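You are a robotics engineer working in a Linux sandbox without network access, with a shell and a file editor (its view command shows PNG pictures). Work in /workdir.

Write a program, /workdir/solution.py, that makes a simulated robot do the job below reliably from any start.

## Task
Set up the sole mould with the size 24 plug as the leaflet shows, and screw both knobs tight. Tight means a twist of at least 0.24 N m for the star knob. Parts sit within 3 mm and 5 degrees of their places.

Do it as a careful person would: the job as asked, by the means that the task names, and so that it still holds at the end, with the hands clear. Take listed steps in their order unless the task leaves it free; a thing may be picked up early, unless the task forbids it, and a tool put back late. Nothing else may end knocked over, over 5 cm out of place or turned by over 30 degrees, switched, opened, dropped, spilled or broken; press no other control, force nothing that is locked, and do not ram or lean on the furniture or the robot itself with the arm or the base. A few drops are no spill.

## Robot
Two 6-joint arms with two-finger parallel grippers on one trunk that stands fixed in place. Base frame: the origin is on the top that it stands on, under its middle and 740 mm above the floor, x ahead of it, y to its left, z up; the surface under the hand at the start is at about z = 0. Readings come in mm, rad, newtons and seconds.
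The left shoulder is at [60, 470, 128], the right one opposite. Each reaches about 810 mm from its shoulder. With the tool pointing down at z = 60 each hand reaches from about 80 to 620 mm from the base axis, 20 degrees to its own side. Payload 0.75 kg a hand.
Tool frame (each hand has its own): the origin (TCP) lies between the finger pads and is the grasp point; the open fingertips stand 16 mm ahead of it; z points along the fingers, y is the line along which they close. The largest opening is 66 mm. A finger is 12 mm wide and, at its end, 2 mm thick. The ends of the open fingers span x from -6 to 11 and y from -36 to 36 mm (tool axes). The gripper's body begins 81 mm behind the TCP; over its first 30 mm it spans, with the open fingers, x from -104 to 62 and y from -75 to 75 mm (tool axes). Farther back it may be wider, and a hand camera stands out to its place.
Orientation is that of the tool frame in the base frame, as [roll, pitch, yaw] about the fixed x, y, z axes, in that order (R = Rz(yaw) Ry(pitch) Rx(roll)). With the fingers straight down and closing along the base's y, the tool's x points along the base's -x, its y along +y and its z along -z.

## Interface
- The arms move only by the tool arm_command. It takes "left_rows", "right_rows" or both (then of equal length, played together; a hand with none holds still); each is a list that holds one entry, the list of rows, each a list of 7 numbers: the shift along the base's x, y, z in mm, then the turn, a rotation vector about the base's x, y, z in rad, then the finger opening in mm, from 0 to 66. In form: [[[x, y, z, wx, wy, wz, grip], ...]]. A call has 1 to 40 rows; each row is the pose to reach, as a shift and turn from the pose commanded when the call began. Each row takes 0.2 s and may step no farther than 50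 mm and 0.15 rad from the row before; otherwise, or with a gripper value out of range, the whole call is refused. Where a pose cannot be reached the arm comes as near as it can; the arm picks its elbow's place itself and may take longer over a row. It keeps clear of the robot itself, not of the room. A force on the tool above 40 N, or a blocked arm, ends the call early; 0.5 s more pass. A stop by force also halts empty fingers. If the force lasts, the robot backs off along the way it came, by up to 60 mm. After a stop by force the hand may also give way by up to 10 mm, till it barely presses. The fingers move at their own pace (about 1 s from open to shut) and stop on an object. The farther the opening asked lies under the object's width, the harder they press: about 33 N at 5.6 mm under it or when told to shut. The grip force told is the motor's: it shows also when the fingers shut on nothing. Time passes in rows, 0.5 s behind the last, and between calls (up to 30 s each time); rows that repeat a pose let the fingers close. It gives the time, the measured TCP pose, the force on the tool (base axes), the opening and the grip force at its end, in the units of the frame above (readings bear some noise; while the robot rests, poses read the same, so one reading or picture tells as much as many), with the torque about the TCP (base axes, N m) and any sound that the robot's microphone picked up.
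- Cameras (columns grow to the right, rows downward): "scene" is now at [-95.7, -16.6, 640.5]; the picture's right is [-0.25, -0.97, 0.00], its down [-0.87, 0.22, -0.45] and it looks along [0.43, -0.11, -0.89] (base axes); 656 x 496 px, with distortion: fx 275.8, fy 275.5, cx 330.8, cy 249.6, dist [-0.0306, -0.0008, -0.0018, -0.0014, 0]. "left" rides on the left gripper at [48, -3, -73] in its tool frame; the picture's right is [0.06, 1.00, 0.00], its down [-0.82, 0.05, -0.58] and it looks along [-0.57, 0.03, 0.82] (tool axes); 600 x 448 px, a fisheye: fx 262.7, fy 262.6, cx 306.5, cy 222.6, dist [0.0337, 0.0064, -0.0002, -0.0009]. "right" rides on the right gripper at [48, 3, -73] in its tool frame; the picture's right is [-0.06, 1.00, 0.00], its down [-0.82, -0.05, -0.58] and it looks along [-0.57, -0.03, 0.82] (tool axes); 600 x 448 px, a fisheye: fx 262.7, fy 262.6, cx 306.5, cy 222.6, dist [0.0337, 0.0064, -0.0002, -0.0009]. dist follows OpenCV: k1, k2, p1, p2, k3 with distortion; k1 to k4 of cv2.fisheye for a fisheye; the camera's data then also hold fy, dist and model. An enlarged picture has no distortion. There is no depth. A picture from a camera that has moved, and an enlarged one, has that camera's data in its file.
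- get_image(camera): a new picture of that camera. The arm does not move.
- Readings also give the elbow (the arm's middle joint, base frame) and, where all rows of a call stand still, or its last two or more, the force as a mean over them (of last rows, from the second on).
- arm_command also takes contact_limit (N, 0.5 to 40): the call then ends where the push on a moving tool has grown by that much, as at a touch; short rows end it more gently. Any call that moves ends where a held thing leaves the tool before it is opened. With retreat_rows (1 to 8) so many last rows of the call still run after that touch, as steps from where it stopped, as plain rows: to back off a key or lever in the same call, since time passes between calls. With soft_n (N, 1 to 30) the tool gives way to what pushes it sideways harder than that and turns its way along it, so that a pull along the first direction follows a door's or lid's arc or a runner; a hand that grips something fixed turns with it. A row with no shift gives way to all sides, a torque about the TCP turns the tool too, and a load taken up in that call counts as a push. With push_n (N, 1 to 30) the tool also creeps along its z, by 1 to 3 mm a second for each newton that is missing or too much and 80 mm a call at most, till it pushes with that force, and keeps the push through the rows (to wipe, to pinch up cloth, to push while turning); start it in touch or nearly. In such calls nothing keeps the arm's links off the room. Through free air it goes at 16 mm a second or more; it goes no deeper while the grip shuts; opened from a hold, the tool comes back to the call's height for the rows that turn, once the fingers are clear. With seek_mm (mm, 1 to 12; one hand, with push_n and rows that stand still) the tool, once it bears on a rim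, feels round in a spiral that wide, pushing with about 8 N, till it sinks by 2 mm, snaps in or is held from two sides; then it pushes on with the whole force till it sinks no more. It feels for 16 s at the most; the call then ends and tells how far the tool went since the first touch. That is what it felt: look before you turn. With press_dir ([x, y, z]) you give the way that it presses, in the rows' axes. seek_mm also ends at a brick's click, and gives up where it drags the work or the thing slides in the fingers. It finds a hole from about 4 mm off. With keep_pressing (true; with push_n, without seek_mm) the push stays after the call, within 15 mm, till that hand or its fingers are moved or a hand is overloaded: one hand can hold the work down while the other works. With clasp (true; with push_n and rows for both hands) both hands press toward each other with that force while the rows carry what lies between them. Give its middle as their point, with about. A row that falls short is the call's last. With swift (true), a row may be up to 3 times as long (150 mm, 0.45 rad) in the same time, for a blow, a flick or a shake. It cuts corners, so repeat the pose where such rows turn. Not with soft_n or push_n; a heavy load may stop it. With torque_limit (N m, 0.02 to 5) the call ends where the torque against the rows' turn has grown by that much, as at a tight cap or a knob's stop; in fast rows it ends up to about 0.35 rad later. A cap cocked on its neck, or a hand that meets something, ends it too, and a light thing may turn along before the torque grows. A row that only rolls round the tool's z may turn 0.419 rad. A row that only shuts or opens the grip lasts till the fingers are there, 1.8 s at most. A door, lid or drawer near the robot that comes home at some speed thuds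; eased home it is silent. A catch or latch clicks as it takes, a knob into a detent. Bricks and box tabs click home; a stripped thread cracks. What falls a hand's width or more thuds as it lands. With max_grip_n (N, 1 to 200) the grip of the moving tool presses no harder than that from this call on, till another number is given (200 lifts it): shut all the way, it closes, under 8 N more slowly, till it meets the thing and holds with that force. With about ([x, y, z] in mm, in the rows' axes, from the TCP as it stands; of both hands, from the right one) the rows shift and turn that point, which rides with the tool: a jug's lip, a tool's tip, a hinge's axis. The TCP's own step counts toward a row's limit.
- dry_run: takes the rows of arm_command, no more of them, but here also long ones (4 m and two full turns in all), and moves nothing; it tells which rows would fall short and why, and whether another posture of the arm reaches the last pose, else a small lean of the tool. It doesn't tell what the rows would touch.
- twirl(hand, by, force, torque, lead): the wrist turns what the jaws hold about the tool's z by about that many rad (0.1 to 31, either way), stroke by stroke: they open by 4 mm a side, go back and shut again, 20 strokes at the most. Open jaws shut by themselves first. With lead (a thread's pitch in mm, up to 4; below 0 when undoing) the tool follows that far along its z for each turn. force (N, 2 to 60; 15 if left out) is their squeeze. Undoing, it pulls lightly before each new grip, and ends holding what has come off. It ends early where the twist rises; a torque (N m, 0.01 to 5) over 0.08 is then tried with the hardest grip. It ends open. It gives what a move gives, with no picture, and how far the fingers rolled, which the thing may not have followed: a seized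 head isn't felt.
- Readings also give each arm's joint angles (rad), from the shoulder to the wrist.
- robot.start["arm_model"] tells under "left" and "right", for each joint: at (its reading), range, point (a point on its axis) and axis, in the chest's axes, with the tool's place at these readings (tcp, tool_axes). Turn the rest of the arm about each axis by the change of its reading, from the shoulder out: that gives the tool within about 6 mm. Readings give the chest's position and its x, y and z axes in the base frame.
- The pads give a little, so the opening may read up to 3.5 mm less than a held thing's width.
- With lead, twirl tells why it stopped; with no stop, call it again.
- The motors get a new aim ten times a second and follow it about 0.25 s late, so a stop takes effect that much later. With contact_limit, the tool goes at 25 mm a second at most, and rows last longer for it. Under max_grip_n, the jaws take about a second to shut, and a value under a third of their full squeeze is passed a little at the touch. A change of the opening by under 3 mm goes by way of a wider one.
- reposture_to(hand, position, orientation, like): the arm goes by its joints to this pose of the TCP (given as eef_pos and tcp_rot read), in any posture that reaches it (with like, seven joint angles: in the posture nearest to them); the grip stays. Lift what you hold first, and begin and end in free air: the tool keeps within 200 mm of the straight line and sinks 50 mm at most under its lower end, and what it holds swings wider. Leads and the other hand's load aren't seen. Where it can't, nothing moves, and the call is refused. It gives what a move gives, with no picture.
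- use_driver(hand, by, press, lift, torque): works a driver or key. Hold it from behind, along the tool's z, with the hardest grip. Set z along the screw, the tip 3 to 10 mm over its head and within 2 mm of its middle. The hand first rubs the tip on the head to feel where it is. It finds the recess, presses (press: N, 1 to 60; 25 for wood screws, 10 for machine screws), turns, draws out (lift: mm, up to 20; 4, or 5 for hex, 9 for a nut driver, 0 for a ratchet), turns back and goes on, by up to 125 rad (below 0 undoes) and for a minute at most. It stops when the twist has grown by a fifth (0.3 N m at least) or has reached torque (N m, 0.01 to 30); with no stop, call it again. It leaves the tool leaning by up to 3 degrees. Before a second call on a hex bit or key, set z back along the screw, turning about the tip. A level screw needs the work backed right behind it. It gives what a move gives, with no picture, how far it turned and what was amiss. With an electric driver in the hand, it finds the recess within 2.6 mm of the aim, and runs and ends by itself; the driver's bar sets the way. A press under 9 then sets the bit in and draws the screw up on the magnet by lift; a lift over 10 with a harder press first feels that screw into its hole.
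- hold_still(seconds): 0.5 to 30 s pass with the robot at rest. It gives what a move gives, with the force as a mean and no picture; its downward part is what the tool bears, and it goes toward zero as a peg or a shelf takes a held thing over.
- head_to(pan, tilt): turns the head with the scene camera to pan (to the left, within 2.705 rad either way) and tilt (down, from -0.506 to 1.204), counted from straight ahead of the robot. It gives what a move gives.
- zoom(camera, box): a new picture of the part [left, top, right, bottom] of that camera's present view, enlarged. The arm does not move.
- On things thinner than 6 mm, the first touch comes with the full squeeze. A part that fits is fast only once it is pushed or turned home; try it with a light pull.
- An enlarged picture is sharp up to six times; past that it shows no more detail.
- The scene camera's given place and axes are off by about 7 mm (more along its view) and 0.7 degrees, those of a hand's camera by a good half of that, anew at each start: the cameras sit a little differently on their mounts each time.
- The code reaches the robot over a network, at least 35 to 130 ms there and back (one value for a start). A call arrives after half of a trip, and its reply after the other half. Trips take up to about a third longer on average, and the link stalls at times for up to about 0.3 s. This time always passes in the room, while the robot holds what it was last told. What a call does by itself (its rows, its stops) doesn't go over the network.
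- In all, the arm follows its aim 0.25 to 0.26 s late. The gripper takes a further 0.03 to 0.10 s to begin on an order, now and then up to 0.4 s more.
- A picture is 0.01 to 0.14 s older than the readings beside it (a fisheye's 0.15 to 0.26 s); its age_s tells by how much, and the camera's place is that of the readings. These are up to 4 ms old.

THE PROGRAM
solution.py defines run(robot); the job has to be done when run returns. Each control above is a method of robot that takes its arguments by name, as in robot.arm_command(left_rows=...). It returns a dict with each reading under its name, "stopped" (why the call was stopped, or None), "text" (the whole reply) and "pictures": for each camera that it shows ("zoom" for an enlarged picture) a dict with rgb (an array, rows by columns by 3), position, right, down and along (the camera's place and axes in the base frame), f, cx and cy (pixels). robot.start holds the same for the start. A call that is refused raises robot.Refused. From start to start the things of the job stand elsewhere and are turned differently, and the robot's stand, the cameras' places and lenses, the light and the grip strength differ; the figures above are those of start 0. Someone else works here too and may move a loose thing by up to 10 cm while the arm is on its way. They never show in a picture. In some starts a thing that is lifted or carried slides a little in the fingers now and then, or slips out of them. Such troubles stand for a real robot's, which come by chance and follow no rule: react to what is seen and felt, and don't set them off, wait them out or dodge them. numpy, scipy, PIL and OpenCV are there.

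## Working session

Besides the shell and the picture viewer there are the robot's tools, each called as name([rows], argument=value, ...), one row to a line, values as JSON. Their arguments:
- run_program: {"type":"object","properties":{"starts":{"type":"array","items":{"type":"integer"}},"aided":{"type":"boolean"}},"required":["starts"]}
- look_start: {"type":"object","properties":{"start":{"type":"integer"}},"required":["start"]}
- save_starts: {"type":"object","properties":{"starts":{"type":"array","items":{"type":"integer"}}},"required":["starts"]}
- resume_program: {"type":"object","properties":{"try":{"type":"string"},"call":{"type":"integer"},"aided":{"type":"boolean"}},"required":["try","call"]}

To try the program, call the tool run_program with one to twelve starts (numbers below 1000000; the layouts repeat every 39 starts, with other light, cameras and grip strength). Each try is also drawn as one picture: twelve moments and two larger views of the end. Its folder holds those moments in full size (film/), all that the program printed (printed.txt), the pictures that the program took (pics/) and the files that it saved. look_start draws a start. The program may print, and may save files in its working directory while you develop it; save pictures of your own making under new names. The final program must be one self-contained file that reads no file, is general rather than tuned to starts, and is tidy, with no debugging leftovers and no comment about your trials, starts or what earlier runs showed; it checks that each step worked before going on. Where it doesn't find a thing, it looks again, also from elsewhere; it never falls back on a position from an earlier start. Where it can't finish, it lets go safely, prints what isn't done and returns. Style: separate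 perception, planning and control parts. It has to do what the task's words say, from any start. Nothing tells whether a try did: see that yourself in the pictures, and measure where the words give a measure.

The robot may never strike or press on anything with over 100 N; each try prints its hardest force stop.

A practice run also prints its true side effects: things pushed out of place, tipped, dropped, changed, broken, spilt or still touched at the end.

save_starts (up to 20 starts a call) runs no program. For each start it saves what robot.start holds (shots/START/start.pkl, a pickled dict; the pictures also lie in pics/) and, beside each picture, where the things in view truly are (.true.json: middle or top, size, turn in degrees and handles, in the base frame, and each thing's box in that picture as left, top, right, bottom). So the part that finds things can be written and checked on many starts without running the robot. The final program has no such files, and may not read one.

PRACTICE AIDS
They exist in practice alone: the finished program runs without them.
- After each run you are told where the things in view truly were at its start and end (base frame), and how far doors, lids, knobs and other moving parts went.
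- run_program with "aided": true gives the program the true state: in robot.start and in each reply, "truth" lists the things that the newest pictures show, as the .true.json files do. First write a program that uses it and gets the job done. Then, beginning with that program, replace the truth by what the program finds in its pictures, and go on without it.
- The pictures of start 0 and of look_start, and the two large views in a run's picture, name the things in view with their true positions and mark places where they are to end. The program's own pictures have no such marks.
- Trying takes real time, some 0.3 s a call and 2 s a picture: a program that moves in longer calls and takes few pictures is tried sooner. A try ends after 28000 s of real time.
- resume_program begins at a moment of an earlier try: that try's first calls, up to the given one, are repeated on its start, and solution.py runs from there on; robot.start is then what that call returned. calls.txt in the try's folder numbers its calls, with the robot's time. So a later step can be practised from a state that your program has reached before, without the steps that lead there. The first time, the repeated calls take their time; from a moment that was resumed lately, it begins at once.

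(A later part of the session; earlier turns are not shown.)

```bash
cd /workdir; cat src/50_plan.py
```

```text
# ======================================================================================================
# Planning
# ======================================================================================================

OPEN = 66.0
# The mould is bolted down near a corner of the room; the walls are this far behind it and to its right.
CORNER_FROM_MOULD = np.array([365.0, -600.0])
NEAREST_CORNER = np.array([630.0, -570.0])
FINGERTIP = np.array([2.5, 0.0, 16.0])
TILTS = (0, 0.15, -0.15, 0.3, -0.3, 0.45, -0.45, 0.65, -0.65, 0.85, -0.85)

# Where a part may be gripped: middle, heading of the closing line, width, height of the fingertips, cost.
GRIPS = {
    "heel": [((6, 0), np.pi / 2, 48.8, 8.5, 0.0), ((0, 0), 0, 46.6, 8.5, 0.6)],
    "toe": [((-14, 0), np.pi / 2, 61.5, 8.5, 0.0)],
    "waist": [((-3, 0), np.pi / 2, 52.0, 8.5, 0.0), ((0, 0), 0, 41.1, 8.5, 0.0)],
    "plug": [((0, 0), k * np.pi / 9, 17.8, 6.0, 0.0) for k in range(9)],
    "ring": [((-4, 40.4), np.pi / 2, 29.0, 6.2, 0.0), ((-4, -42.2), np.pi / 2, 25.5, 6.2, 0.0)],
    "top": [((0, 0), np.pi / 2, 21.0, 24.0, 0.0)],
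    "knob": [((0, 0), (k + 0.5) * np.pi / 3, 34.5, 12.0, 0.0) for k in range(3)],
}
GRIP_HEIGHT = {"plug": 7.7, "knob": 19.7}
SWING = 1.27
# Heights above a part's seat: of the rims that it has to pass, where it is let go, and where it is well clear.
CAVITY_DEPTH = MOULD_TOP - CAVITY_FLOOR
RIMS = {"heel": [CAVITY_DEPTH], "toe": [CAVITY_DEPTH], "waist": [INSERT_HEIGHT, CAVITY_DEPTH], "plug": [INSERT_HEIGHT],
        "ring": [STUD_TOP - MOULD_TOP, INSERT_HEIGHT - CAVITY_DEPTH], "top": [STUD_TOP - SEATS["top"][2, 3], TOP_BOSS],
        "knob": [STUD_TOP - PLATES_TOP - 1]}
DROP = {"heel": 1.0, "toe": 1.0, "waist": 1.0, "plug": 10.5, "ring": 5.0, "top": -0.5, "knob": 6.0}
# Ways round: how far to rise and to draw the arm in or out, and how far the waist may swing toward the trunk.
DETOURS = ((0, 0, 3), (25, 0, 3), (50, 0, 3), (15, 0, 1.35), (25, 70, 3), (25, 0, 1.15), (50, 70, 3), (50, 0, 0.95),
           (90, 40, 3), (50, 70, 1.1), (50, 160, 3), (100, 70, 0.9), (100, 160, 1.0), (170, 250, 0.8))
RISE = {"ring": 48.0, "top": 40.0}


class Grasp:
    """The tool's pose in a part's frame, and the stance in which that part is set down on the table."""

    def __init__(self, tool, width, tilt, cost, stance=np.eye(4)):
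        self.tool = self.entry = tool
        self.width, self.tilt, self.cost, self.stance = width, tilt, cost + 1.5 * abs(tilt), stance
        self.opening = min(OPEN, width + 16)


def upright_grasps(kind):
    for (middle, heading, width, height, cost), flip, tilt in product(GRIPS[kind], (0, np.pi), TILTS):
        axes = fingers_down(heading + flip + np.pi / 2) @ about_y(tilt)
        tip = np.array([*middle, (height if abs(tilt) < 0.5 or height > 10 else 4) + 4.8 * abs(np.sin(tilt))])
        grasp = Grasp(frame(axes, tip - axes @ (FINGERTIP * (0 if kind == "knob" else 1, 1, 1))), width, tilt, cost)
        if kind == "toe":
            # It is nearly as wide as the jaws open, so they slide on from its tip.
            grasp.entry = shifted(grasp.tool, (22, 0, 0))
        yield grasp


def fallen_grasps(kind, rest):
    """Grasps that carry a fallen part as it lies, and slanting ones that swing it over till it tips up."""
    pose = resting(kind, rest)
    lines = ([(heading + np.pi / 6, width, GRIP_HEIGHT[kind]) for _, heading, width, _, _ in GRIPS[kind]] if rest > 3
             else [(np.pi / 2, GRIPS[kind][0][2], GRIP_HEIGHT[kind])])
    if rest == np.pi / 2:
        lines.append((0.0, 2 * middle_of(kind)[2], middle_of(kind)[2]))
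    for (heading, width, height), flip, tilt in product(lines, (0, np.pi), TILTS):
        axes = fingers_down(heading + flip + np.pi / 2) @ about_y(tilt)
        tip = carry(pose, height * UP) + (2 + RADIUS[kind] / 4) * axes[:, 2]
        tip[2] = max(tip[2], 2.8 + 4.8 * abs(np.sin(tilt)))
        tool = inverse(pose) @ frame(axes, tip - axes @ FINGERTIP)
        yield Grasp(tool, width, tilt, 7.0, pose)
        swung = turn(-np.sign(tilt) * min(SWING, rest) * axes[:, 1]) @ pose[:3, :3]
        if abs(tilt) > 0.5 and tilt_of(swung) < rest - 1.1:
            yield Grasp(tool, width, tilt, 0.0, grounded(kind, swung))


GRASPS = {(kind, rest): list(fallen_grasps(kind, rest) if rest else upright_grasps(kind))
          for kind in GRIPS for rest in RESTS.get(kind, (0.0,))}


def hand_points(opening):
    """Points on the fingers and on the gripper's body, in the tool's frame."""
    z = np.r_[16, 12, 8, 4, 0, -6, -12, -20, -28, -36, -48, -60, -72]
    at, points = [-72, -36, -12, 16], []
    for level, low, high, outer in zip(z, *(np.interp(z, at, values) for values in (
            [-28, -21, -12.4, -2.3], [26, 17, 13.1, 7.4], [43, 43, 14, 2]))):
        points.append(grid(np.linspace(low, high, 4), np.linspace(0, outer, 2 + int(outer / 9)), [level]))
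    fingers = [finger_points(np.concatenate(points), opening, side) for side in (-1, 1)]
    body = grid(np.linspace(-104, 62, 12), np.linspace(-75, 75, 11), [-81, -111, -150])
    return np.concatenate(fingers + [body, grid([48, 70], [-18, 18], [-60, -75])])


def part_points(kind):
    """Points all over a part's outside."""
    loop = SHAPES[kind][0].loops[0][0][::12]
    return np.concatenate([np.c_[loop * share, np.full(len(loop), height)]
                           for share in (1, 0.85, 0.7, 0.5, 0.25) for height in (0, SHAPES[kind][0].top)])


def clearance(points, things):
    """The least distance of the points from the things, up to 12 mm."""
    least, low, high = 12.0, points.min(0), points.max(0)
    for thing in things:
        if norm(np.clip(thing.place, low, high)[:2] - thing.place[:2]) < RADIUS[thing.kind] + 12:
            local = carry(inverse(thing.pose), points)
            for prism in thing.shape:
                near = local[(local[:, 2] < prism.top + 12) & (local[:, 2] > prism.bottom - 12)]
                if len(near):
                    gaps = np.maximum(-prism.depth_at(near), np.maximum(near[:, 2] - prism.top, prism.bottom - near[:, 2]))
                    least = min(least, gaps.min())
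    return least


def approach(tool, rise=22.0):
    """The two poses that lead to a place of work: just above it, and farther back along the fingers."""
    near = shifted(tool, rise * UP)
    return near, shifted(near, -35 * tool[:3, 2])


class Move:
    """One hand carries a thing to a goal, which is its seat or a place on the table on the way there."""

    def __init__(self, cost, thing, hand, grasp, goal, final):
        self.cost, self.thing, self.hand, self.grasp, self.goal, self.final = cost, thing, hand, grasp, goal, final


class Planner:
    RELAY_COST = 1.6
    # Room to spare from the robot's own body, and what it costs to make do with it.
    SPARES = ((9, 0.0), (3, 2.5))

    def __init__(self, scene, hands):
        self.scene, self.hands = scene, hands

    def room(self, points):
        """How far the points keep from the walls, less a margin."""
        corner = self.scene.mould.place[:2] + CORNER_FROM_MOULD if self.scene.all("mould") else NEAREST_CORNER
        return min(corner[0] - points[:, 0].max(), points[:, 1].min() - corner[1]) - 10

    def elbow_room(self, arm, joints):
        """How far the leaning upper arm keeps from the wall, which may stand right beside the robot."""
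        heading = arm.sense * joints[0]
        lean = UPPER_ARM[2] * np.sin(joints[1]) * np.array([[np.cos(heading), np.sin(heading), 0]])
        return self.room(arm.shoulder + lean) - 20

    def strain(self, hand, tool):
        """How awkward a pose is for the arm; infinite where it is out of reach."""
        joints = hand.calibration.rough_joints(tool)
        room = np.minimum(joints - hand.arm.limits[:, 0], hand.arm.limits[:, 1] - joints)
        if joints[2] < 0.48 or room.min() < 0.1 or joints[4] < 0.2 or self.elbow_room(hand.arm, joints) < 0:
            return np.inf
        return 5 * max(0, 1.0 - joints[2]) ** 2 + 2 * max(0, 0.5 - room[5]) + max(0, 0.7 - joints[4])

    def station(self, hand, grasp, thing, pose, seat=False):
        """The cost of having the hand at a thing that lies at pose."""
        tool = shifted(pose, seat * DROP[thing.kind] * UP) @ grasp.tool
        stages = [tool, *approach(tool if seat else pose @ grasp.entry, RISE.get(thing.kind, 22.0) if seat else 22.0)]
        cost = max(self.strain(hand, stage) for stage in stages)
        if cost == np.inf or (seat and abs(grasp.tilt) > (0 if thing.kind == "knob" else 0.5)):
            return np.inf
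        points, others = hand_points(grasp.opening), self.scene.besides(thing) + self.scene.body
        if seat:
            points = points[points[:, 2] < 10]
        placed = [carry(stage, points) for stage in stages + [pose @ grasp.entry] * (not seat)]
        gap = min(min(clearance(where, others), self.room(where)) for where in placed)
        lowest = placed[0][points[:, 2] < -20, 2].min()
        return cost + grasp.cost / 2 + 0.12 * (12 - min(gap, lowest)) * (not seat or gap < 2.5) if min(
            gap, lowest - 8) > 0.5 else np.inf

    def allowed(self, hand, grasp, pose, spare):
        """Asks the robot whether the arm keeps clear of its own body there, with some room to spare."""
        tool = pose @ grasp.tool
        body = min(self.scene.body, key=lambda part: norm((part.place - tool[:3, 3])[:2]))
        away = (tool[:3, 3] - body.place) * (1, 1, 0)
        way = [shifted(tool, 100 * (unit(away) + UP)), approach(tool)[1], shifted(tool, -spare * unit(away))]
        return norm(away) > 220 or hand.can_reach(way)

    def feasible(self, thing, options):
        """Yields those options (cost, hand, grasp, ...) in which the hand gets at a thing, the best first."""
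        ranked = [(option[0] + extra, spare, option) for option in options for spare, extra in self.SPARES]
        for cost, spare, option in sorted(ranked, key=lambda entry: entry[0]):
            if cost < np.inf and self.allowed(*option[1:3], thing.pose, spare):
                yield option

    def transfer(self, thing, seats, avoid=()):
        """The best next move that brings a thing toward one of some poses in its seat, or None."""
        picks, places = {}, {}
        for hand in self.hands:
            for grasp in GRASPS[thing.kind, 0]:
                picks[hand, grasp] = self.station(hand, grasp, thing, thing.pose) + avoid.count((hand, grasp))
                places[hand, grasp] = min((self.station(hand, grasp, thing, seat, True), k) for k, seat in enumerate(seats))
        last = min(places, key=places.get)
        options = [(picks[key] + places[key][0], *key, seats[places[key][1]]) for key in picks]
        options += [(picks[key] + places[last][0] + self.RELAY_COST, *key, None) for key in picks]
        for cost, hand, grasp, seat in self.feasible(thing, options):
            goal = self.relay_spot(thing, (hand, grasp), last) if seat is None else seat
            if goal is not None:
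                return Move(cost, thing, hand, grasp, goal, seat is not None)
        return None

    def righting(self, thing, avoid=()):
        """The best next move that brings a fallen thing toward standing again, or None."""
        grasps = GRASPS[thing.kind, thing.rest]
        swings = [grasp for grasp in grasps if tilt_of(grasp.stance) < thing.rest - 0.5]
        options = [(self.station(*key, thing, thing.pose) + avoid.count(key), *key) for key in product(self.hands, grasps)]
        for cost, hand, grasp in self.feasible(thing, options):
            goal = self.relay_spot(thing, (hand, grasp), (hand, grasp if grasp in swings else swings[0]))
            if goal is not None:
                return Move(cost, thing, hand, grasp, goal, False)
        return None

    def viewpoint(self, thing):
        """A hand, and its pose for a close look at a thing; at a plug that lies, from one of its ends."""
        options = []
        for hand, heading, tilt in product(self.hands, np.arange(12) * np.pi / 6, TILTS[:9]):
            axes = fingers_down(heading) @ about_y(tilt)
            above = carry(thing.pose, [middle_of(thing.kind), (0, 0, thing.shape[-1].top)])
            tool = frame(axes, above[above[:, 2].argmax()] + 15 * UP - 55 * axes[:, 2])
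            end_on = abs(unit(carry(tool, hand.eye.nominal[:3, 3]) - thing.middle) @ thing.pose[:3, 2])
            options.append((self.strain(hand, tool) + abs(tilt) + 4 * max(0, 0.6 - end_on), hand, tool))
        for cost, hand, tool in sorted(options, key=lambda option: option[0]):
            points = carry(tool, hand_points(OPEN))
            if cost < np.inf and min(clearance(points, self.scene.things + self.scene.body), self.room(points)) > 8:
                if hand.can_reach([shifted(tool, 60 * UP), tool]):
                    return hand, tool
        raise Setback(f"the {thing.kind} is out of sight")

    def relay_spot(self, thing, giver, taker):
        """A free place on the table where one grasp can leave the thing and another can take it up."""
        others = self.scene.besides(thing) + self.scene.body
        stance = giver[1].stance
        outline = carry(stance, part_points(thing.kind))
        outline[:, :2] += (25 if tilt_of(stance) else 14) * unit(outline[:, :2])
        closing = giver[1].tool @ flat(0, 0, np.pi / 2)
        heading = yaw_of(thing.pose @ closing) - yaw_of(stance @ closing)
        spots = grid(np.arange(130, 480, 25.0), np.arange(-350, 351, 25.0))
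        order = sum(np.maximum(0, abs(norm(spots - hand.arm.shoulder[:2]) - 400) - 90) ** 2 for hand, _ in (giver, taker))
        order = order / 20 + norm(spots - thing.place[:2]) + norm(spots - self.scene.mould.place[:2]) / 2
        order += 3 * np.maximum(0, 190 - norm(spots))
        found = []
        for spot in spots[np.argsort(order)]:
            for change in np.arange(-4, 4) * np.pi / 4:
                base = flat(*spot, heading + change)
                pose, points = base @ stance, carry(base, outline)
                if clearance(points, others) < 11:
                    continue
                cost = sum(self.station(hand, grasp, thing, pose) for hand, grasp in (giver, taker))
                if cost < np.inf:
                    found.append((cost + 0.05 * abs(change) + 0.004 * len(found) + 1 - self.scene.bare(points), pose))
            if len(found) > 120:
                break
        for _, pose in sorted(found, key=lambda option: option[0])[:20]:
            if self.allowed(*giver, pose, 15) and self.allowed(*taker, pose, 15):
                return pose
        return None

    def route(self, hand, goal):
        """Joint angles that lead the hand, with what it holds, clear of all things to a pose."""
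        points = hand_points(max(hand.opening, hand.grip))
        if hand.held:
            points = np.r_[points, carry(hand.held.pose, part_points(hand.held.kind))]
        others = self.scene.things + self.scene.body
        ends = [hand.joints, hand.joints_for(goal)]

        def detour(joints, lift, draw, swing):
            """The posture that is higher, nearer to the middle of the arm's range and swung away from the trunk."""
            pose = hand.arm.pose(joints)
            out = (pose[:3, 3] - hand.arm.shoulder) * (1, 1, 0)
            pose = shifted(pose, lift * UP + np.clip(330 - norm(out), -draw, draw) * unit(out))
            nearer = (hand.arm.joints(shifted(pose, -step * unit(out))) for step in range(0, 300, 5))
            result = next((result for result in nearer if result[2] > 0.45), joints.copy())
            result[3::2] = np.clip(joints[3::2] + wrapped(result[3::2] - joints[3::2]), -3, 3)
            result[0] = min(result[0], swing)
            return result

        best = (-np.inf, None)
        for lift, draw, swing in DETOURS:
            path = [ends[0], *(detour(end, lift, draw, swing) for end in ends if lift), ends[1]]
            gaps = []
            for before, after in zip(path, path[1:]):
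                for share in np.linspace(0, 1, 2 + int(abs(after - before) @ (30, 25, 15, 8, 8, 5))):
                    joints = before + share * (after - before)
                    where = carry(hand.calibration.pose(joints), points)
                    gaps.append(min(clearance(where, others), where[:, 2].min() - 40, self.room(where),
                                    self.elbow_room(hand.arm, joints) + 12))
            gap = min(gaps) - min(gaps[0], gaps[-1], 11)
            if gap > best[0] and not hand.can_follow(path[1:]):
                gap -= 30
            if gap > best[0]:
                best = (gap, path[1:])
            if gap > -0.5:
                break
        DEBUG and best[0] < -0.5 and log("  ROUTE tight", best[0])
        return best[1]
```

```bash
cd /workdir; cat src/70_hand.py
```

```text
# ======================================================================================================
# Control
# ======================================================================================================

class Hand:
    """Moves one arm to true poses, making up for its calibration and for the give in its joints.

    A joint rests below its command by its sag and trails it by its friction, so the command leads by both.
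    The trim is what the last landings still missed by.
    """

    def __init__(self, robot, side):
        self.robot, self.side = robot, side
        self.arm = Kinematics(robot.start, side)
        self.calibration = Calibration(self.arm)
        self.eye = Eye(robot, side, self.calibration)
        self.grip = OPEN
        self.held = self.grasp = None
        self.parked, self.rested = None, False
        self.trim, self.landings = np.zeros(6), 0
        self.take(robot.start)
        self.command = self.command_for(self.joints)

    def take(self, reply):
        self.reply = reply
        self.joints = self.arm.joints(tool_reading(reply, self.side))
        self.opening = reply[self.side + "_gripper_width"]
        self.push = reply[self.side + "_force"][2]
        return reply

    @property
    def pose(self):
        return self.calibration.pose(self.joints)

    @property
    def holding(self):
        return self.grip == 0 and self.opening > 0.6 * self.grasp.width

    @property
    def laden(self):
        return self.held is not None and self.held.kind in LARGE

    def tool_for(self, goal, height):
        """The tool's pose that has the held part at a height above a goal."""
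        return shifted(goal, height * UP) @ inverse(self.held.pose)

    def command_for(self, joints, way=0.0):
        """The command that brings the joints to these angles, each turning the given way (-1 to 1)."""
        reach = norm((self.arm.pose(joints)[:3, 3] - self.arm.shoulder)[:2]) / 1000
        sag = np.array([0, 0.040 * reach, 0.008, 0, 0, 0])
        friction = np.array([0.0014, 0.027 * reach, 0.005, 0.0015, 0.0035, 0.0023])
        if self.laden:
            sag = sag + (0, 0.024 * reach, 0.010, 0, 0, 0)
            friction = friction + (0.001, 0.015 * reach, 0.006, 0.002, 0.003, 0.003)
        return joints - sag + way * friction + self.trim

    def joints_for(self, pose):
        """The joint readings at which the tool truly has this pose."""
        asked = self.arm.pose(self.calibration.rough_joints(pose))
        for _ in range(3):
            asked = nudged(asked, difference(pose, self.calibration.pose(self.arm.joints(asked))))
        return self.arm.joints(asked)

    def dry_run(self, path):
        """What the robot says about a way through a list of joint angles, and how many rows that took."""
        origin, before, rows, last = self.arm.pose(self.command), self.joints, [], np.zeros(3)
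        for joints in path:
            count = int(np.clip(abs(joints - before).max() / 0.3, 1, 36 // len(path)))
            for k in range(count):
                step = difference(self.arm.pose(self.command_for(before + (joints - before) * (k + 1) / count)), origin)
                turns = [step[3:] + 2 * np.pi * whole * unit(step[3:]) for whole in (-1, 0, 1)]
                last = turns[np.argmin(norm(turns - last))]
                rows.append([*map(float, step[:3]), *map(float, last), float(self.grip)])
            before = joints
        try:
            return self.robot.dry_run(**{self.side + "_rows": [rows]})["text"], len(rows)
        except self.robot.Refused as why:
            DEBUG and log("  dry refused", why)
            return "", len(rows)

    def can_follow(self, path):
        text = self.dry_run(path)[0]
        DEBUG and "fall short" in text and log("  dry:", text[:300])
        return "fall short" not in text

    def can_reach(self, poses):
        text, count = self.dry_run([self.joints_for(pose) for pose in poses])
        return str(count) not in re.findall(r"\d+", text.split("(")[0])

    def rest(self):
        """Waits till the arm, which follows its command late, has come to rest."""
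        if not self.rested:
            self.take(self.robot.hold_still(seconds=0.5))
            self.rested = True

    def see(self, focus=None):
        """The hand's pictures are older than its readings, so they are taken at rest."""
        self.rest()
        return self.eye.take(self.joints, self.opening, focus)

    def check(self, reply):
        self.parked, self.rested = None, False
        if self.take(reply)["stopped"]:
            self.command = self.joints
            raise Setback(f"the {self.side} arm was stopped: {reply['stopped']}")

    def send(self, rows, **limits):
        self.check(self.robot.arm_command(**{self.side + "_rows": [rows]}, **limits))

    def drive(self, commands, pace):
        """Leads the command through a list of joint angles, by pace mm a row at most."""
        poses = [self.arm.pose(self.command)]
        for before, joints in zip([self.command] + commands, commands):
            probes = [self.arm.pose(before + (joints - before) * k / 8) for k in range(9)]
            steps = np.array([difference(b, a) for a, b in zip(probes, probes[1:])])
            count = int(np.ceil(8 * max(norm(steps[:, :3]).max() / pace, norm(steps[:, 3:]).max() / 0.14, 0.1)))
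            poses += [self.arm.pose(before + (joints - before) * (k + 1) / count) for k in range(count)]
        origin, rows = poses[0], []
        for previous, pose in zip(poses, poses[1:] + poses[-1:]):
            if len(rows) == 40 or norm(difference(pose, origin)[3:]) > 2.8:
                self.send(rows)
                origin, rows = previous, []
            rows.append([*map(float, difference(pose, origin)), float(self.grip)])
        self.send(rows)
        self.command = commands[-1]

    def follow(self, path, pace=35.0):
        """Leads the joints through a list of angles."""
        ways = np.clip(np.diff([self.joints, *path], axis=0) / 0.002, -1, 1)
        self.drive([self.command_for(joints, way) for joints, way in zip(path, ways)], pace)
        self.landings = 0

    def go(self, *poses, pace=15.0):
        """Moves along straight lines."""
        path, before = [], self.pose
        for pose in poses:
            step = difference(pose, before)
            count = 1 + int(norm(step[:3]) / 15)
            path += [self.joints_for(nudged(before, step * (k + 1) / count)) for k in range(count)]
            before = pose
        self.follow(path, pace)

    def aim(self, command):
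        """Sets a command close to the present one, by the joints, which is the arm's most exact way."""
        pose = self.arm.pose(command)
        try:
            self.check(self.robot.reposture_to(
                hand=self.side, position=pose[:3, 3].tolist(), like=np.insert(command, 2, 0).tolist(),
                orientation=Rotation.from_matrix(pose[:3, :3]).as_euler("xyz").tolist()))
            self.command = command
        except self.robot.Refused as why:
            DEBUG and log("  reposture refused", why)
            self.drive([command], 15.0)
        self.rest()

    def descent(self, pose, rise):
        """The joints above a pose and at it, and the way that each one turns in between."""
        top, end = self.joints_for(shifted(pose, rise * UP)), self.joints_for(pose)
        return top, end, np.where(end - top > -0.0005, 1.0, -1.0)

    def lower(self, pose, rise=5.0, touching=False):
        """Comes down on a pose from above. Each joint arrives from the same side every time, so its miss repeats."""
        top, end, way = self.descent(pose, rise)
        self.aim(self.command_for(top - (0.012 if self.laden else 0.004) * way, -way))
        if self.laden:
            self.drive([self.command_for(end - 0.001 * way, way)], 3.0)
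        self.aim(self.command_for(end, way))
        if not touching:
            self.landings += 1
            self.trim = self.trim + (end - self.joints) / min(self.landings, 3)

    def sink(self, pose):
        """Goes on down after a landing, with all joints still turning the same way."""
        _, end, way = self.descent(pose, 5.0)
        self.aim(self.command_for(end, way))

    def height_above(self, goal):
        return (self.pose @ self.held.pose)[2, 3] - goal[2, 3]

    def descend(self, goal, height, free=np.inf, reach=3.0):
        """Sinks the held part in short steps to a height above a goal, making up for what it lags or leads by.

        Above the height free it touches nothing, so there each joint's miss goes into the trim.
        A touch ends the descent if it comes within reach of the height.
        """
        at, lag, push = self.height_above(goal), 0.0, self.push
        for step in np.r_[np.linspace(at, height, 2 + int(abs(at - height) / 6))[1:], height, height]:
            if at < height + 0.8 or at < height + reach and self.push > push + 4.5:
                break
            self.sink(self.tool_for(goal, step - lag))
            at = self.height_above(goal)
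            DEBUG and log("    descend %.1f" % step, (difference(self.pose @ self.held.pose, goal) * [1, 1, 1, 57, 57, 57]).round(1), self.push)
            if min(step, at) > free:
                self.trim = self.trim + (self.joints_for(self.tool_for(goal, step)) - self.joints) / 3
            else:
                lag = np.clip(lag + (at - step) / 2, -3, 3)

    def lift(self, height):
        """Rises straight up."""
        self.go(shifted(self.pose, height * UP))

    def roll(self, angle, pace, torque=None):
        """Turns the wrist clockwise, seen from above; tells whether it got there without meeting the torque."""
        axis, count = self.arm.pose(self.command)[:3, 2], min(39, 1 + int(abs(angle) / pace))
        rows = [[0.0, 0.0, 0.0, *map(float, axis * angle * min(1, (k + 1) / count)), float(self.grip)]
                for k in range(count + 1)]
        try:
            self.send(rows, **({"torque_limit": torque} if torque else {}))
        except Setback:
            DEBUG and log("  roll stopped:", self.reply["stopped"])
            if not torque or "torque" not in self.reply["stopped"]:
                raise
            return False
        self.command = self.command + np.eye(6)[5] * angle * self.arm.sense
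        return True

    @property
    def twist(self):
        """The torque that the hand puts on what it turns clockwise."""
        return -np.dot(self.reply[self.side + "_wrist_torque"], self.arm.pose(self.joints)[:3, 2])

    def sway(self, pose, shifts):
        """Sinks to a pose while waist and wrist alone, which have little friction, shift the tool sideways."""
        _, end, way = self.descent(pose, 5.0)
        start, nimble = self.joints, [0, 4]
        slope = self.calibration.model(end)[2][:2, nimble]
        commands, before = [], start
        for k, shift in enumerate(shifts):
            joints = start + (end - start) * min(1, 2 * (k + 1) / len(shifts))
            joints[nimble] += np.linalg.solve(slope, shift)
            way[nimble] = np.clip((joints - before)[nimble] / 0.001, -1, 1)
            commands.append(self.command_for(joints, way))
            before = joints
        self.drive(commands, 15.0)

        self.grip = opening
        self.send([[0.0] * 6 + [float(opening)]] * 2)
```

```bash
cd /workdir; cat src/80_job.py src/90_main.py | head -c 29000
```

```text
STEPS = ("heel", "toe", "waist", "plug", "ring", "top", "knob", "knob")
NAMES = {"heel": "heel insert", "toe": "toe insert", "waist": "waist insert", "plug": "size 24 plug",
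         "ring": "ring plate", "top": "top plate", "knob": "star knob", "mould": "mould"}
# Where the hands wait, as x, distance to the side and z, and the head's pan and tilt, for each way of looking.
LOOKOUTS = (((290, 450, 300), 0.0, 1.0), ((130, 250, 330), -0.45, 1.0), ((130, 250, 330), 0.45, 1.0),
            ((400, 420, 330), 0.0, 1.2))
# Heel and toe go in a little short of their ends, and are then pushed there to make room for the waist.
END_PLAY = {"heel": -1.5, "toe": 0.6}
# How far a part's underside may seem to stand above its seat; a knob has only to be on its thread.
PROUD = {"plug": 0.0, "knob": 10.5}
TIGHT = 0.42
ROLL_LIMIT = 2.78


def lowest_and_highest(kind, pose, goal):
    """How far the lowest and the highest point of a part's underside are above where they are to be."""
    outline = SHAPES[kind][0].loops[0][0][::8]
    heights = carry(pose, np.c_[outline, np.zeros(len(outline))])[:, 2] - goal[2, 3]
    return heights.min(), heights.max()


def spiral(radius):
    """Sideways shifts that wind out to a radius and back to the middle."""
    angle = np.linspace(0, 6 * np.pi, 25)[1:]
    return radius * np.c_[np.cos(angle), np.sin(angle)] * np.clip(np.minimum(angle / 4.5, (angle[-1] - angle) / 3), 0, 1)[:, None]


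class Job:
    def __init__(self, robot):
        self.robot = robot
        self.scene = Scene(robot)
        self.hands = [Hand(robot, side) for side in SIDES]
        self.planner = Planner(self.scene, self.hands)
        self.failed_grasps, self.wrong_plugs = [], []
        self.stale = True
        self.done = 0

    # -- Looking --

    def park(self, place=LOOKOUTS[0][0]):
        for hand in sorted(self.hands, key=lambda hand: hand.parked is not None):
            if hand.parked != place:
                pose = frame(fingers_down(np.pi), np.multiply(place, (1, -SIDES[hand.side], 1)))
                hand.follow(self.planner.route(hand, pose), pace=48)
                hand.parked = place

    def candidates(self, kind):
        things = [thing for thing in self.scene.all(kind) if not thing.seated]
        if kind == "plug":
            things = [plug for plug in things if all(norm(plug.place - place) > 8 for place in self.wrong_plugs)]
            return [plug for plug in sorted(things, key=lambda plug: plug.size)[-1:] if plug.size > -0.05]
        return things

    def find(self, kind):
        """The loose parts of a kind, after a look at the table with both arms out of the way."""
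        for place, pan, tilt in LOOKOUTS:
            self.park(place)
            sight = self.scene.overlook(pan, tilt)
            if self.stale or self.scene.disturbed(sight) or not self.candidates(kind):
                self.scene.survey(sight)
            self.stale = not self.scene.all("mould")
            if not self.stale and kind not in RESTS and not self.candidates(kind):
                self.scene.search_aloft(sight, kind)
            if not self.stale and self.candidates(kind):
                self.park()
                return self.candidates(kind)
        raise Setback(f"the {NAMES['mould' if self.stale else kind]} was not found")

    def wake(self, hand):
        """Before its first work, a hand gets its bearings over the mould."""
        if hand.eye.mount is not None:
            return
        for heading, height in ((0.7, 130), (-0.5, 110), (1.7, 120)):
            side = SIDES[hand.side]
            place = self.scene.mould.place + (-70, -90 * side, height)
            hand.follow(self.planner.route(hand, frame(fingers_down(np.pi + heading * side), place)))
            if hand.eye.mount is not None or hand.eye.find_mount(hand.opening):
                self.look(hand)
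        if hand.eye.mount is None:
            raise Setback(f"the {hand.side} camera does not show the fingers")

    def loosen(self, target=None):
        """Allows for things having shifted a little since the last picture."""
        for thing in self.scene.things:
            shift, yaw = (0, 0) if thing.kind in ("mould", "leaflet") else (2.0, 0.03) if thing is target else (0.6, 0.008)
            thing.cov = lying(shift, yaw)

    def look(self, hand, read=False):
        """Measures where the hand truly is and how it holds its part; with read, also how a plug's digits stand."""
        focus = (carry(hand.pose @ hand.held.pose, 15 * UP), 20) if read else None
        sight = hand.see(focus)
        if hand.held:
            hand.held.cov = np.diag(np.square([1.5, 0.7, 1.5, 0.03, 0.06, 0.03]))
            before = hand.held.pose
            if hand.held.rest and hand.held.kind == "knob":
                hand.held.free_spin(0.2)
            share = hand.eye.measure_held(sight, hand.held)
            if hand.held.rest:
                hand.held.unspin(before)
            DEBUG and log("  held", round(share, 2), (difference(hand.held.pose, before) * [1, 1, 1, 57, 57, 57]).round(1))
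            if share < 0.45 or not hand.holding:
                raise Setback(f"the {NAMES[hand.held.kind]} has slipped")
            if read:
                self.scene.read_size(View([], hand.eye.mount), sight.pictures[-1], hand.held)
        self.loosen()
        hand.eye.settle(sight, self.scene.things)

    def look_at(self, hand, thing, read=False):
        """Measures where a loose thing lies; with read, also the size on a plug."""
        if thing.aloft:
            if not self.inspect(hand, thing, (1.5, 1.5, 1.5, 0.04, 0.04, 0.03)):
                raise Setback(f"the {NAMES[thing.kind]} is not where it was")
            return
        sight = hand.see((thing.place + 15 * UP, 20) if read else None)
        self.loosen(thing)
        if hand.eye.settle(sight, self.scene.things).get(thing, 0) < 0.55:
            raise Setback(f"the {NAMES[thing.kind]} is not where it was")
        if read:
            self.scene.read_size(sight, sight.pictures[-1], thing)
            if thing.size < 0:
                self.wrong_plugs.append(thing.place)
                raise Setback("the plug is of another size")

    def inspect(self, hand, thing, spread):
        """Measures also the height and tilt of a thing that was let go; tells whether it was seen."""
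        sight, others = hand.see(), self.scene.besides(thing)
        self.loosen()
        hand.eye.settle(sight, others, [thing])
        thing.cov = spread if np.ndim(spread) == 2 else np.diag(np.square(spread))
        before = thing.pose
        share = measure(View(sight.pictures, sight.pose), thing, others)
        DEBUG and log("  inspect", thing.kind, round(share, 2), (difference(thing.pose, before) * [1, 1, 1, 57, 57, 57]).round(1))
        return share > 0.45

    # -- Picking and placing --

    def pick(self, move):
        hand, thing, grasp = move.hand, move.thing, move.grasp
        hand.grip = grasp.opening
        hand.follow(self.planner.route(hand, approach(thing.pose @ grasp.entry)[1]))
        self.look_at(hand, thing)
        hand.go(approach(thing.pose @ grasp.entry)[0])
        self.look_at(hand, thing, read=thing.kind == "plug" and not thing.rest)
        self.failed_grasps.append((hand, grasp))
        hand.lower(shifted(thing.pose @ grasp.entry, 16 * UP))
        hand.sink(thing.pose @ grasp.entry)
        if thing.kind == "toe":
            hand.go(thing.pose @ grasp.tool)
        DEBUG and log("  at", (difference(hand.pose, thing.pose @ grasp.tool) * [1, 1, 1, 57, 57, 57]).round(1))
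        if norm(difference(hand.pose, thing.pose @ grasp.tool)[:3]) > 6:
            raise Setback(f"the fingers do not get down to the {NAMES[thing.kind]}")
        hand.set_grip(0)
        DEBUG and log("  gripped", hand.opening, grasp.width, hand.reply[hand.side + "_gripper_force"])
        if abs(hand.opening + 0.7 - grasp.width) > 3.5:
            raise Setback(f"the fingers missed the {NAMES[thing.kind]}")
        self.scene.things.remove(thing)
        hand.held, hand.grasp = thing, grasp
        rise, thing.aloft = RISE.get(thing.kind, 22.0) if thing.aloft else 22.0, False
        thing.pose = inverse(hand.pose) @ thing.pose
        thing.pose[1, 3] = inverse(grasp.tool)[1, 3]
        hand.go(*approach(hand.pose, rise))
        self.look(hand)
        self.failed_grasps.pop()

    def bring(self, hand, goal, rise):
        """Carries the held part to a place above its goal."""
        hand.follow(self.planner.route(hand, approach(goal @ inverse(hand.held.pose), rise)[1]), pace=25)
        self.look(hand)

    def release(self, hand):
        """Lets go of the held part; returns it as a thing of the scene."""
        hand.trim = hand.trim * (not hand.laden)
        thing, hand.held = hand.held, None
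        thing.pose = hand.pose @ thing.pose
        self.scene.things.append(thing)
        hand.set_grip(min(hand.grasp.opening, hand.opening + 12))
        return thing

    def put_down(self, hand, goal):
        """Sets the held part on the table."""
        self.bring(hand, goal, 22.0)
        hand.lower(hand.tool_for(goal, 20 if hand.laden else 8))
        self.look(hand)
        hand.descend(goal, -0.5, free=3)
        thing = self.release(hand)
        if thing.rest:
            self.stale = True
        else:
            thing.pose = flat(*thing.place[:2], yaw_of(thing.pose))
        hand.go(*approach(hand.pose))

    def aim_for(self, kind, goal):
        """The seat, made to suit the parts that lie around it."""
        if kind == "waist":
            mould = self.scene.mould.pose
            slack = [(inverse(mould @ SEATS[end]) @ self.scene.all(end)[0].pose)[0, 3] for end in ("heel", "toe")]
            return goal @ flat(np.clip(np.mean(slack), -1, 1), 0)
        if kind == "plug":
            return self.scene.hole
        return goal @ flat(-END_PLAY.get(kind, 0), 0)

    def hover(self, hand, seat, height):
        """Brings the held part exactly over its seat."""
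        for k in range(5):
            hand.lower(hand.tool_for(self.aim_for(hand.held.kind, seat), height))
            if k != 1:
                self.look(hand)
            miss = difference(hand.pose @ hand.held.pose, shifted(self.aim_for(hand.held.kind, seat), height * UP))
            DEBUG and log("  hover", (miss * [1, 1, 1, 57, 57, 57]).round(1), (hand.trim * 1000).round())
            if k > 1 and norm(miss[:2]) < (1.2 if hand.laden else 0.7) and abs(miss[2]) < (3 if hand.laden else 1.5):
                break

    def release_height(self, hand):
        """The height above its seat down to which the part can be led before the fingertips touch."""
        kind = hand.held.kind
        tips = np.concatenate([finger_points([(-2.3, 1, 16), (7.4, 1, 16)], hand.opening, side) for side in (-1, 1)])
        spare = carry(inverse(hand.held.pose), tips)[:, 2].min()
        return max(DROP[kind], RIMS[kind][-1] + 1.2 - spare)

    def is_past(self, hand, goal, rim):
        self.look(hand)
        low, high = lowest_and_highest(hand.held.kind, hand.pose @ hand.held.pose, goal)
        DEBUG and log("  rim %.1f low %.1f high %.1f" % (rim, low, high),
                      (difference(hand.pose @ hand.held.pose, goal) * [1, 1, 1, 57, 57, 57]).round(1), hand.push)
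        return high < rim - 1

    def passes(self, hand, goal, rim):
        """Sinks a small part lightly past a rim, feeling around if it catches there."""
        height = max(rim - 3.2, self.release_height(hand))
        tool = hand.tool_for(goal, height)
        if rim == RIMS[hand.held.kind][0]:
            hand.lower(tool, rim + 5 - height, touching=True)
        else:
            hand.sink(tool)
        if self.is_past(hand, goal, rim):
            return True
        hand.sway(tool, spiral(1.5))
        return self.is_past(hand, goal, rim)

    def insert_small(self, hand, seat):
        """Leads an insert, the plug or a knob down into its seat; tells whether it went in."""
        kind = hand.held.kind
        self.hover(hand, seat, RIMS[kind][0] + 3.5)
        goal = self.aim_for(kind, seat)
        if not all(self.passes(hand, goal, rim) for rim in RIMS[kind]):
            return False
        hand.sink(hand.tool_for(goal, self.release_height(hand)))
        if kind in END_PLAY:
            hand.go(hand.tool_for(seat @ flat(2.0 * np.sign(END_PLAY[kind]), 0), self.release_height(hand)))
        return True

    def insert_plate(self, hand, seat):
        """Leads a plate down over the studs; once on them it only goes down, for it would jam if it were lifted."""
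        studs, rim = RIMS[hand.held.kind]
        self.hover(hand, seat, studs + 16)
        hand.descend(seat, studs - 6, free=studs + 3)
        if not self.is_past(hand, seat, studs):
            return False
        posts, lowest = POST_TOP - seat[2, 3], self.release_height(hand)
        for _ in range(4):
            hand.descend(seat, lowest, free=posts + 2, reach=np.inf)
            if self.is_past(hand, seat, rim + 0.5):
                break
            hand.sway(hand.tool_for(seat, max(lowest, hand.height_above(seat) - 6)), spiral(2.0))
        return True

    def insert(self, hand, seat):
        """Brings the held part to its seat and into it, with a new start from above if it catches."""
        kind = hand.held.kind
        clear = RIMS[kind][0] + (24 if hand.laden else 10)
        goal = shifted(seat, DROP[kind] * UP)
        if kind == "top":
            # The plate hides the mould from the hand's camera, so this gets its bearings beside it first.
            self.bring(hand, shifted(goal, (-65, 0, 0)), RISE[kind] - 25)
        else:
            self.bring(hand, goal, RISE.get(kind, 22.0))
        hand.go(hand.tool_for(seat, clear))
        for _ in range(5):
            self.look(hand, read=kind == "plug")
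            if (self.planner.strain(hand, hand.tool_for(seat, 0)) == np.inf
                    or tilt_of(hand.grasp.tool @ hand.held.pose) > 0.35):
                break
            if self.insert_plate(hand, seat) if hand.laden else self.insert_small(hand, seat):
                DEBUG and log("  down", (difference(hand.pose @ hand.held.pose, seat) * [1, 1, 1, 57, 57, 57]).round(1), hand.push)
                return
            hand.lift(clear - lowest_and_highest(kind, hand.pose @ hand.held.pose, seat)[0])
        raise Setback(f"the {NAMES[kind]} does not go in")

    def sits(self, thing):
        """Notes and tells whether a thing that was measured lies in its seat."""
        seat = min(self.seats(thing.kind), key=lambda seat: norm(seat[:3, 3] - thing.place))
        low, high = lowest_and_highest(thing.kind, thing.pose, seat)
        DEBUG and log("  sits", thing.kind, round(low, 1), round(high, 1), (difference(thing.pose, seat) * [1, 1, 1, 57, 57, 57]).round(1))
        thing.seated = (high < PROUD.get(thing.kind, 2.5) and norm((thing.place - seat[:3, 3])[:2]) < 2.8
                        and (thing.kind in PERIOD or abs(wrapped(yaw_of(thing.pose) - yaw_of(seat))) < 0.08))
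        if thing.seated:
            thing.pose = flat(*thing.place[:2], yaw_of(thing.pose), (thing.pose if thing.kind == "knob" else seat)[2, 3])
        return thing.seated

    def plug_sits(self, sight, plug):
        """Notes and tells whether the plug's digits show flush with the waist insert."""
        flush = Thing("plug", self.scene.hole)
        self.scene.read_size(sight, sight.pictures[-1], flush)
        if flush.size > 0:
            plug.pose, plug.seated = flush.pose, True
        return plug.seated

    def close_up(self, hand, thing):
        """A sight with an enlarged picture of a thing whose pose is in doubt."""
        sight = hand.see((thing.middle + 5 * UP, RADIUS[thing.kind] + 20))
        self.loosen()
        hand.eye.settle(sight, self.scene.besides(thing), [thing])
        return sight

    def leave(self, hand, seat):
        """Lets go of the part in its seat, and checks that it sits there."""
        thing = self.release(hand)
        thing.pose = flat(*thing.place[:2], yaw_of(thing.pose), seat[2, 3])
        hand.go(*approach(hand.pose, 16.0))
        if not (self.plug_sits(self.close_up(hand, thing), thing) if thing.kind == "plug" else
                self.inspect(hand, thing, (0.8, 0.8, 1.2, 0.02, 0.02, 0.015)) and self.sits(thing)):
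            raise Setback(f"the {NAMES[thing.kind]} does not sit in its place")

    def visit(self, thing):
        """Has a hand look closely at a part that has fallen or lies on something; returns that hand."""
        hand, tool = self.planner.viewpoint(thing)
        self.wake(hand)
        hand.grip = OPEN
        hand.follow(self.planner.route(hand, tool))
        if thing.kind not in RESTS:
            if not self.inspect(hand, thing, thing.cov):
                raise Setback(f"the {NAMES[thing.kind]} is not where it seemed")
            return hand
        sight = self.close_up(hand, thing)
        if thing.kind == "plug" and thing.aloft and self.plug_sits(sight, thing):
            return hand
        found = self.scene.identify(View(sight.pictures[1:], sight.pose), thing.kind, thing.middle, self.scene.besides(thing))
        if not found:
            raise Setback(f"the {NAMES[thing.kind]} is not where it seemed")
        vars(thing).update(vars(found))
        return hand

    # -- The knobs --

    def start_knob(self, hand, seat):
        """Gives the held knob, which is on its stud, its first turn."""
        hand.roll(ROLL_LIMIT - hand.arm.sense * hand.joints[5], 0.3, torque=0.2)
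        knob = self.release(hand)
        knob.pose = flat(*seat[:2, 3], yaw_of(knob.pose), knob.place[2])
        return knob

    def regrip(self, hand, knob):
        """Winds the open hand back and takes the knob again; returns how high that still stands."""
        for looked in (False, True):
            tools = [knob.pose @ grasp.tool for grasp in GRASPS["knob", 0] if not grasp.tilt]
            rolls = [hand.arm.sense * hand.joints_for(tool)[5] for tool in tools]
            if not looked:
                choice = np.argmin([roll if roll > -ROLL_LIMIT else np.inf for roll in rolls])
                hand.roll(rolls[choice] - hand.arm.sense * hand.joints[5], 0.41)
                if not self.inspect(hand, knob, (0.3, 0.3, 1.0, 0, 0, 0.06)):
                    raise Setback("the star knob is not on its stud")
        hand.lower(tools[choice], 3)
        hand.set_grip(0)
        if abs(hand.opening - GRASPS["knob", 0][0].width) > 3.5:
            raise Setback("the fingers missed the star knob")
        return knob.place[2] - PLATES_TOP

    def tighten(self, hand, knob):
        """Screws the knob down stroke by stroke, and then twists it in small steps till it is tight."""
        for _ in range(14):
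            height = self.regrip(hand, knob)
            grip = inverse(hand.pose) @ knob.pose
            before = hand.joints[5]
            free = hand.roll(ROLL_LIMIT - 0.3 - hand.arm.sense * hand.joints[5], 0.3 if height > 1.9 else 0.13, torque=0.15)
            twists = [hand.twist]
            while (not free or twists[-1] > 0.15) and hand.arm.sense * hand.command[5] < ROLL_LIMIT + 0.15 and min(twists[-2:] + [0] * (len(twists) < 2)) < TIGHT:
                hand.roll(0.05 if twists[-1] < TIGHT else 0.005, 0.1)
                twists.append(hand.twist)
            turned = abs(hand.joints[5] - before)
            DEBUG and log("  stroke from %.1f turned %.2f" % (height, turned), free, np.round(twists, 2), hand.opening, hand.push)
            knob.pose = flat(*knob.place[:2], yaw_of(hand.pose @ grip), max(PLATES_TOP, knob.place[2] - 0.2 * turned))
            hand.set_grip(50)
            if len(twists) > 1 and min(twists[-2:]) >= TIGHT:
                break
        else:
            raise Setback("the star knob does not get tight")
        seen = self.inspect(hand, knob, (0.3, 0.3, 1.0, 0, 0, 0.06))
        DEBUG and log("  tight at", knob.place[2] - PLATES_TOP)
        hand.go(*approach(hand.pose))
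        if not seen or knob.place[2] > PLATES_TOP + 2:
            raise Setback("the star knob is stuck above the plate")
        knob.seated = knob.tight = True

    # -- The steps --

    def seats(self, kind):
        """The poses in which a part of a kind can be set in."""
        mould = self.scene.mould.pose
        if kind != "knob":
            return [mould @ SEATS[kind]]
        taken = [knob.place[:2] for knob in self.scene.all(kind) if knob.tight]
        return [mould @ flat(*post, k * np.pi / 6, PLATES_TOP) for post in POSTS for k in range(12)
                if all(norm(carry(mould, (*post, 0))[:2] - place) > 10 for place in taken)]

    def plan(self, things):
        seats = self.seats(things[0].kind)
        moves = [self.planner.righting(thing, self.failed_grasps) if thing.rest else
                 self.planner.transfer(thing, seats, self.failed_grasps) for thing in things]
        if not any(moves):
            raise Setback(f"the {NAMES[things[0].kind]} is out of reach")
        move = min(filter(None, moves), key=lambda move: move.cost)
        DEBUG and log("MOVE", move.thing.kind, move.hand.side, round(move.cost, 2), move.grasp.tilt, round(move.thing.rest, 1), round(tilt_of(move.goal), 1), move.final, move.thing.place.round(), move.goal[:2, 3].round())
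        return move

    def fit_part(self, kind):
        """Takes a part to its seat, by way of the table where one grasp cannot do it."""
        for _ in range(7):
            things = self.find(kind)
            for thing in [thing for thing in things if thing.aloft or thing.rest][:1]:
                hand = self.visit(thing)
                if thing.seated or not thing.rest and self.sits(thing):
                    return self.tighten(hand, thing) if kind == "knob" else None
                self.park()
                things = [thing]
            move = self.plan(things)
            self.wake(move.hand)
            self.pick(move)
            if not move.final:
                self.put_down(move.hand, move.goal)
                continue
            self.insert(move.hand, move.goal)
            if kind == "knob":
                return self.tighten(move.hand, self.start_knob(move.hand, move.goal))
            return self.leave(move.hand, move.goal)
        raise Setback(f"the {NAMES[kind]} cannot be brought to the mould")

    def let_go(self, hand):
        """Brings a hand out of its work, and sets down on the table what it still holds."""
        if hand.held and hand.holding:
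            kind = hand.held.kind
            hand.lift(max(5.0, 75 - (hand.pose @ hand.held.pose)[2, 3]))
            lying_there = Thing(kind, hand.pose @ hand.held.pose)
            spot = self.planner.relay_spot(lying_there, (hand, hand.grasp), (hand, hand.grasp))
            if spot is not None:
                self.put_down(hand, spot)
                return
        hand.held = None
        if hand.parked is None:
            hand.set_grip(min(OPEN, max(hand.grip, hand.opening + 12)))
            hand.lift(max(5.0, 100 - hand.pose[2, 3]))

    def recover(self):
        self.stale = True
        for hand in self.hands:
            for _ in range(3):
                try:
                    self.let_go(hand)
                    break
                except Setback as why:
                    print("While letting go:", why)

    def work(self):
        """Does the steps in their order, each with several attempts; tells whether all were done."""
        setbacks = 0
        while self.done < len(STEPS) and setbacks < 6:
            try:
                self.fit_part(STEPS[self.done])
                print("Done:", NAMES[STEPS[self.done]])
                self.done, setbacks = self.done + 1, 0
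                self.failed_grasps.clear()
                DEBUG and CHECKPOINT(self)
            except (Setback, self.robot.Refused) as why:
                print("Setback:", why)
                setbacks += 1
                self.recover()
        return self.done == len(STEPS)


def run(robot):
    job = Job(robot)
    if not job.work():
        print("Not done:", ", ".join(NAMES[kind] for kind in STEPS[job.done:]))
    try:
        job.park()
    except Setback as why:
        print("The hands are not parked:", why)
```

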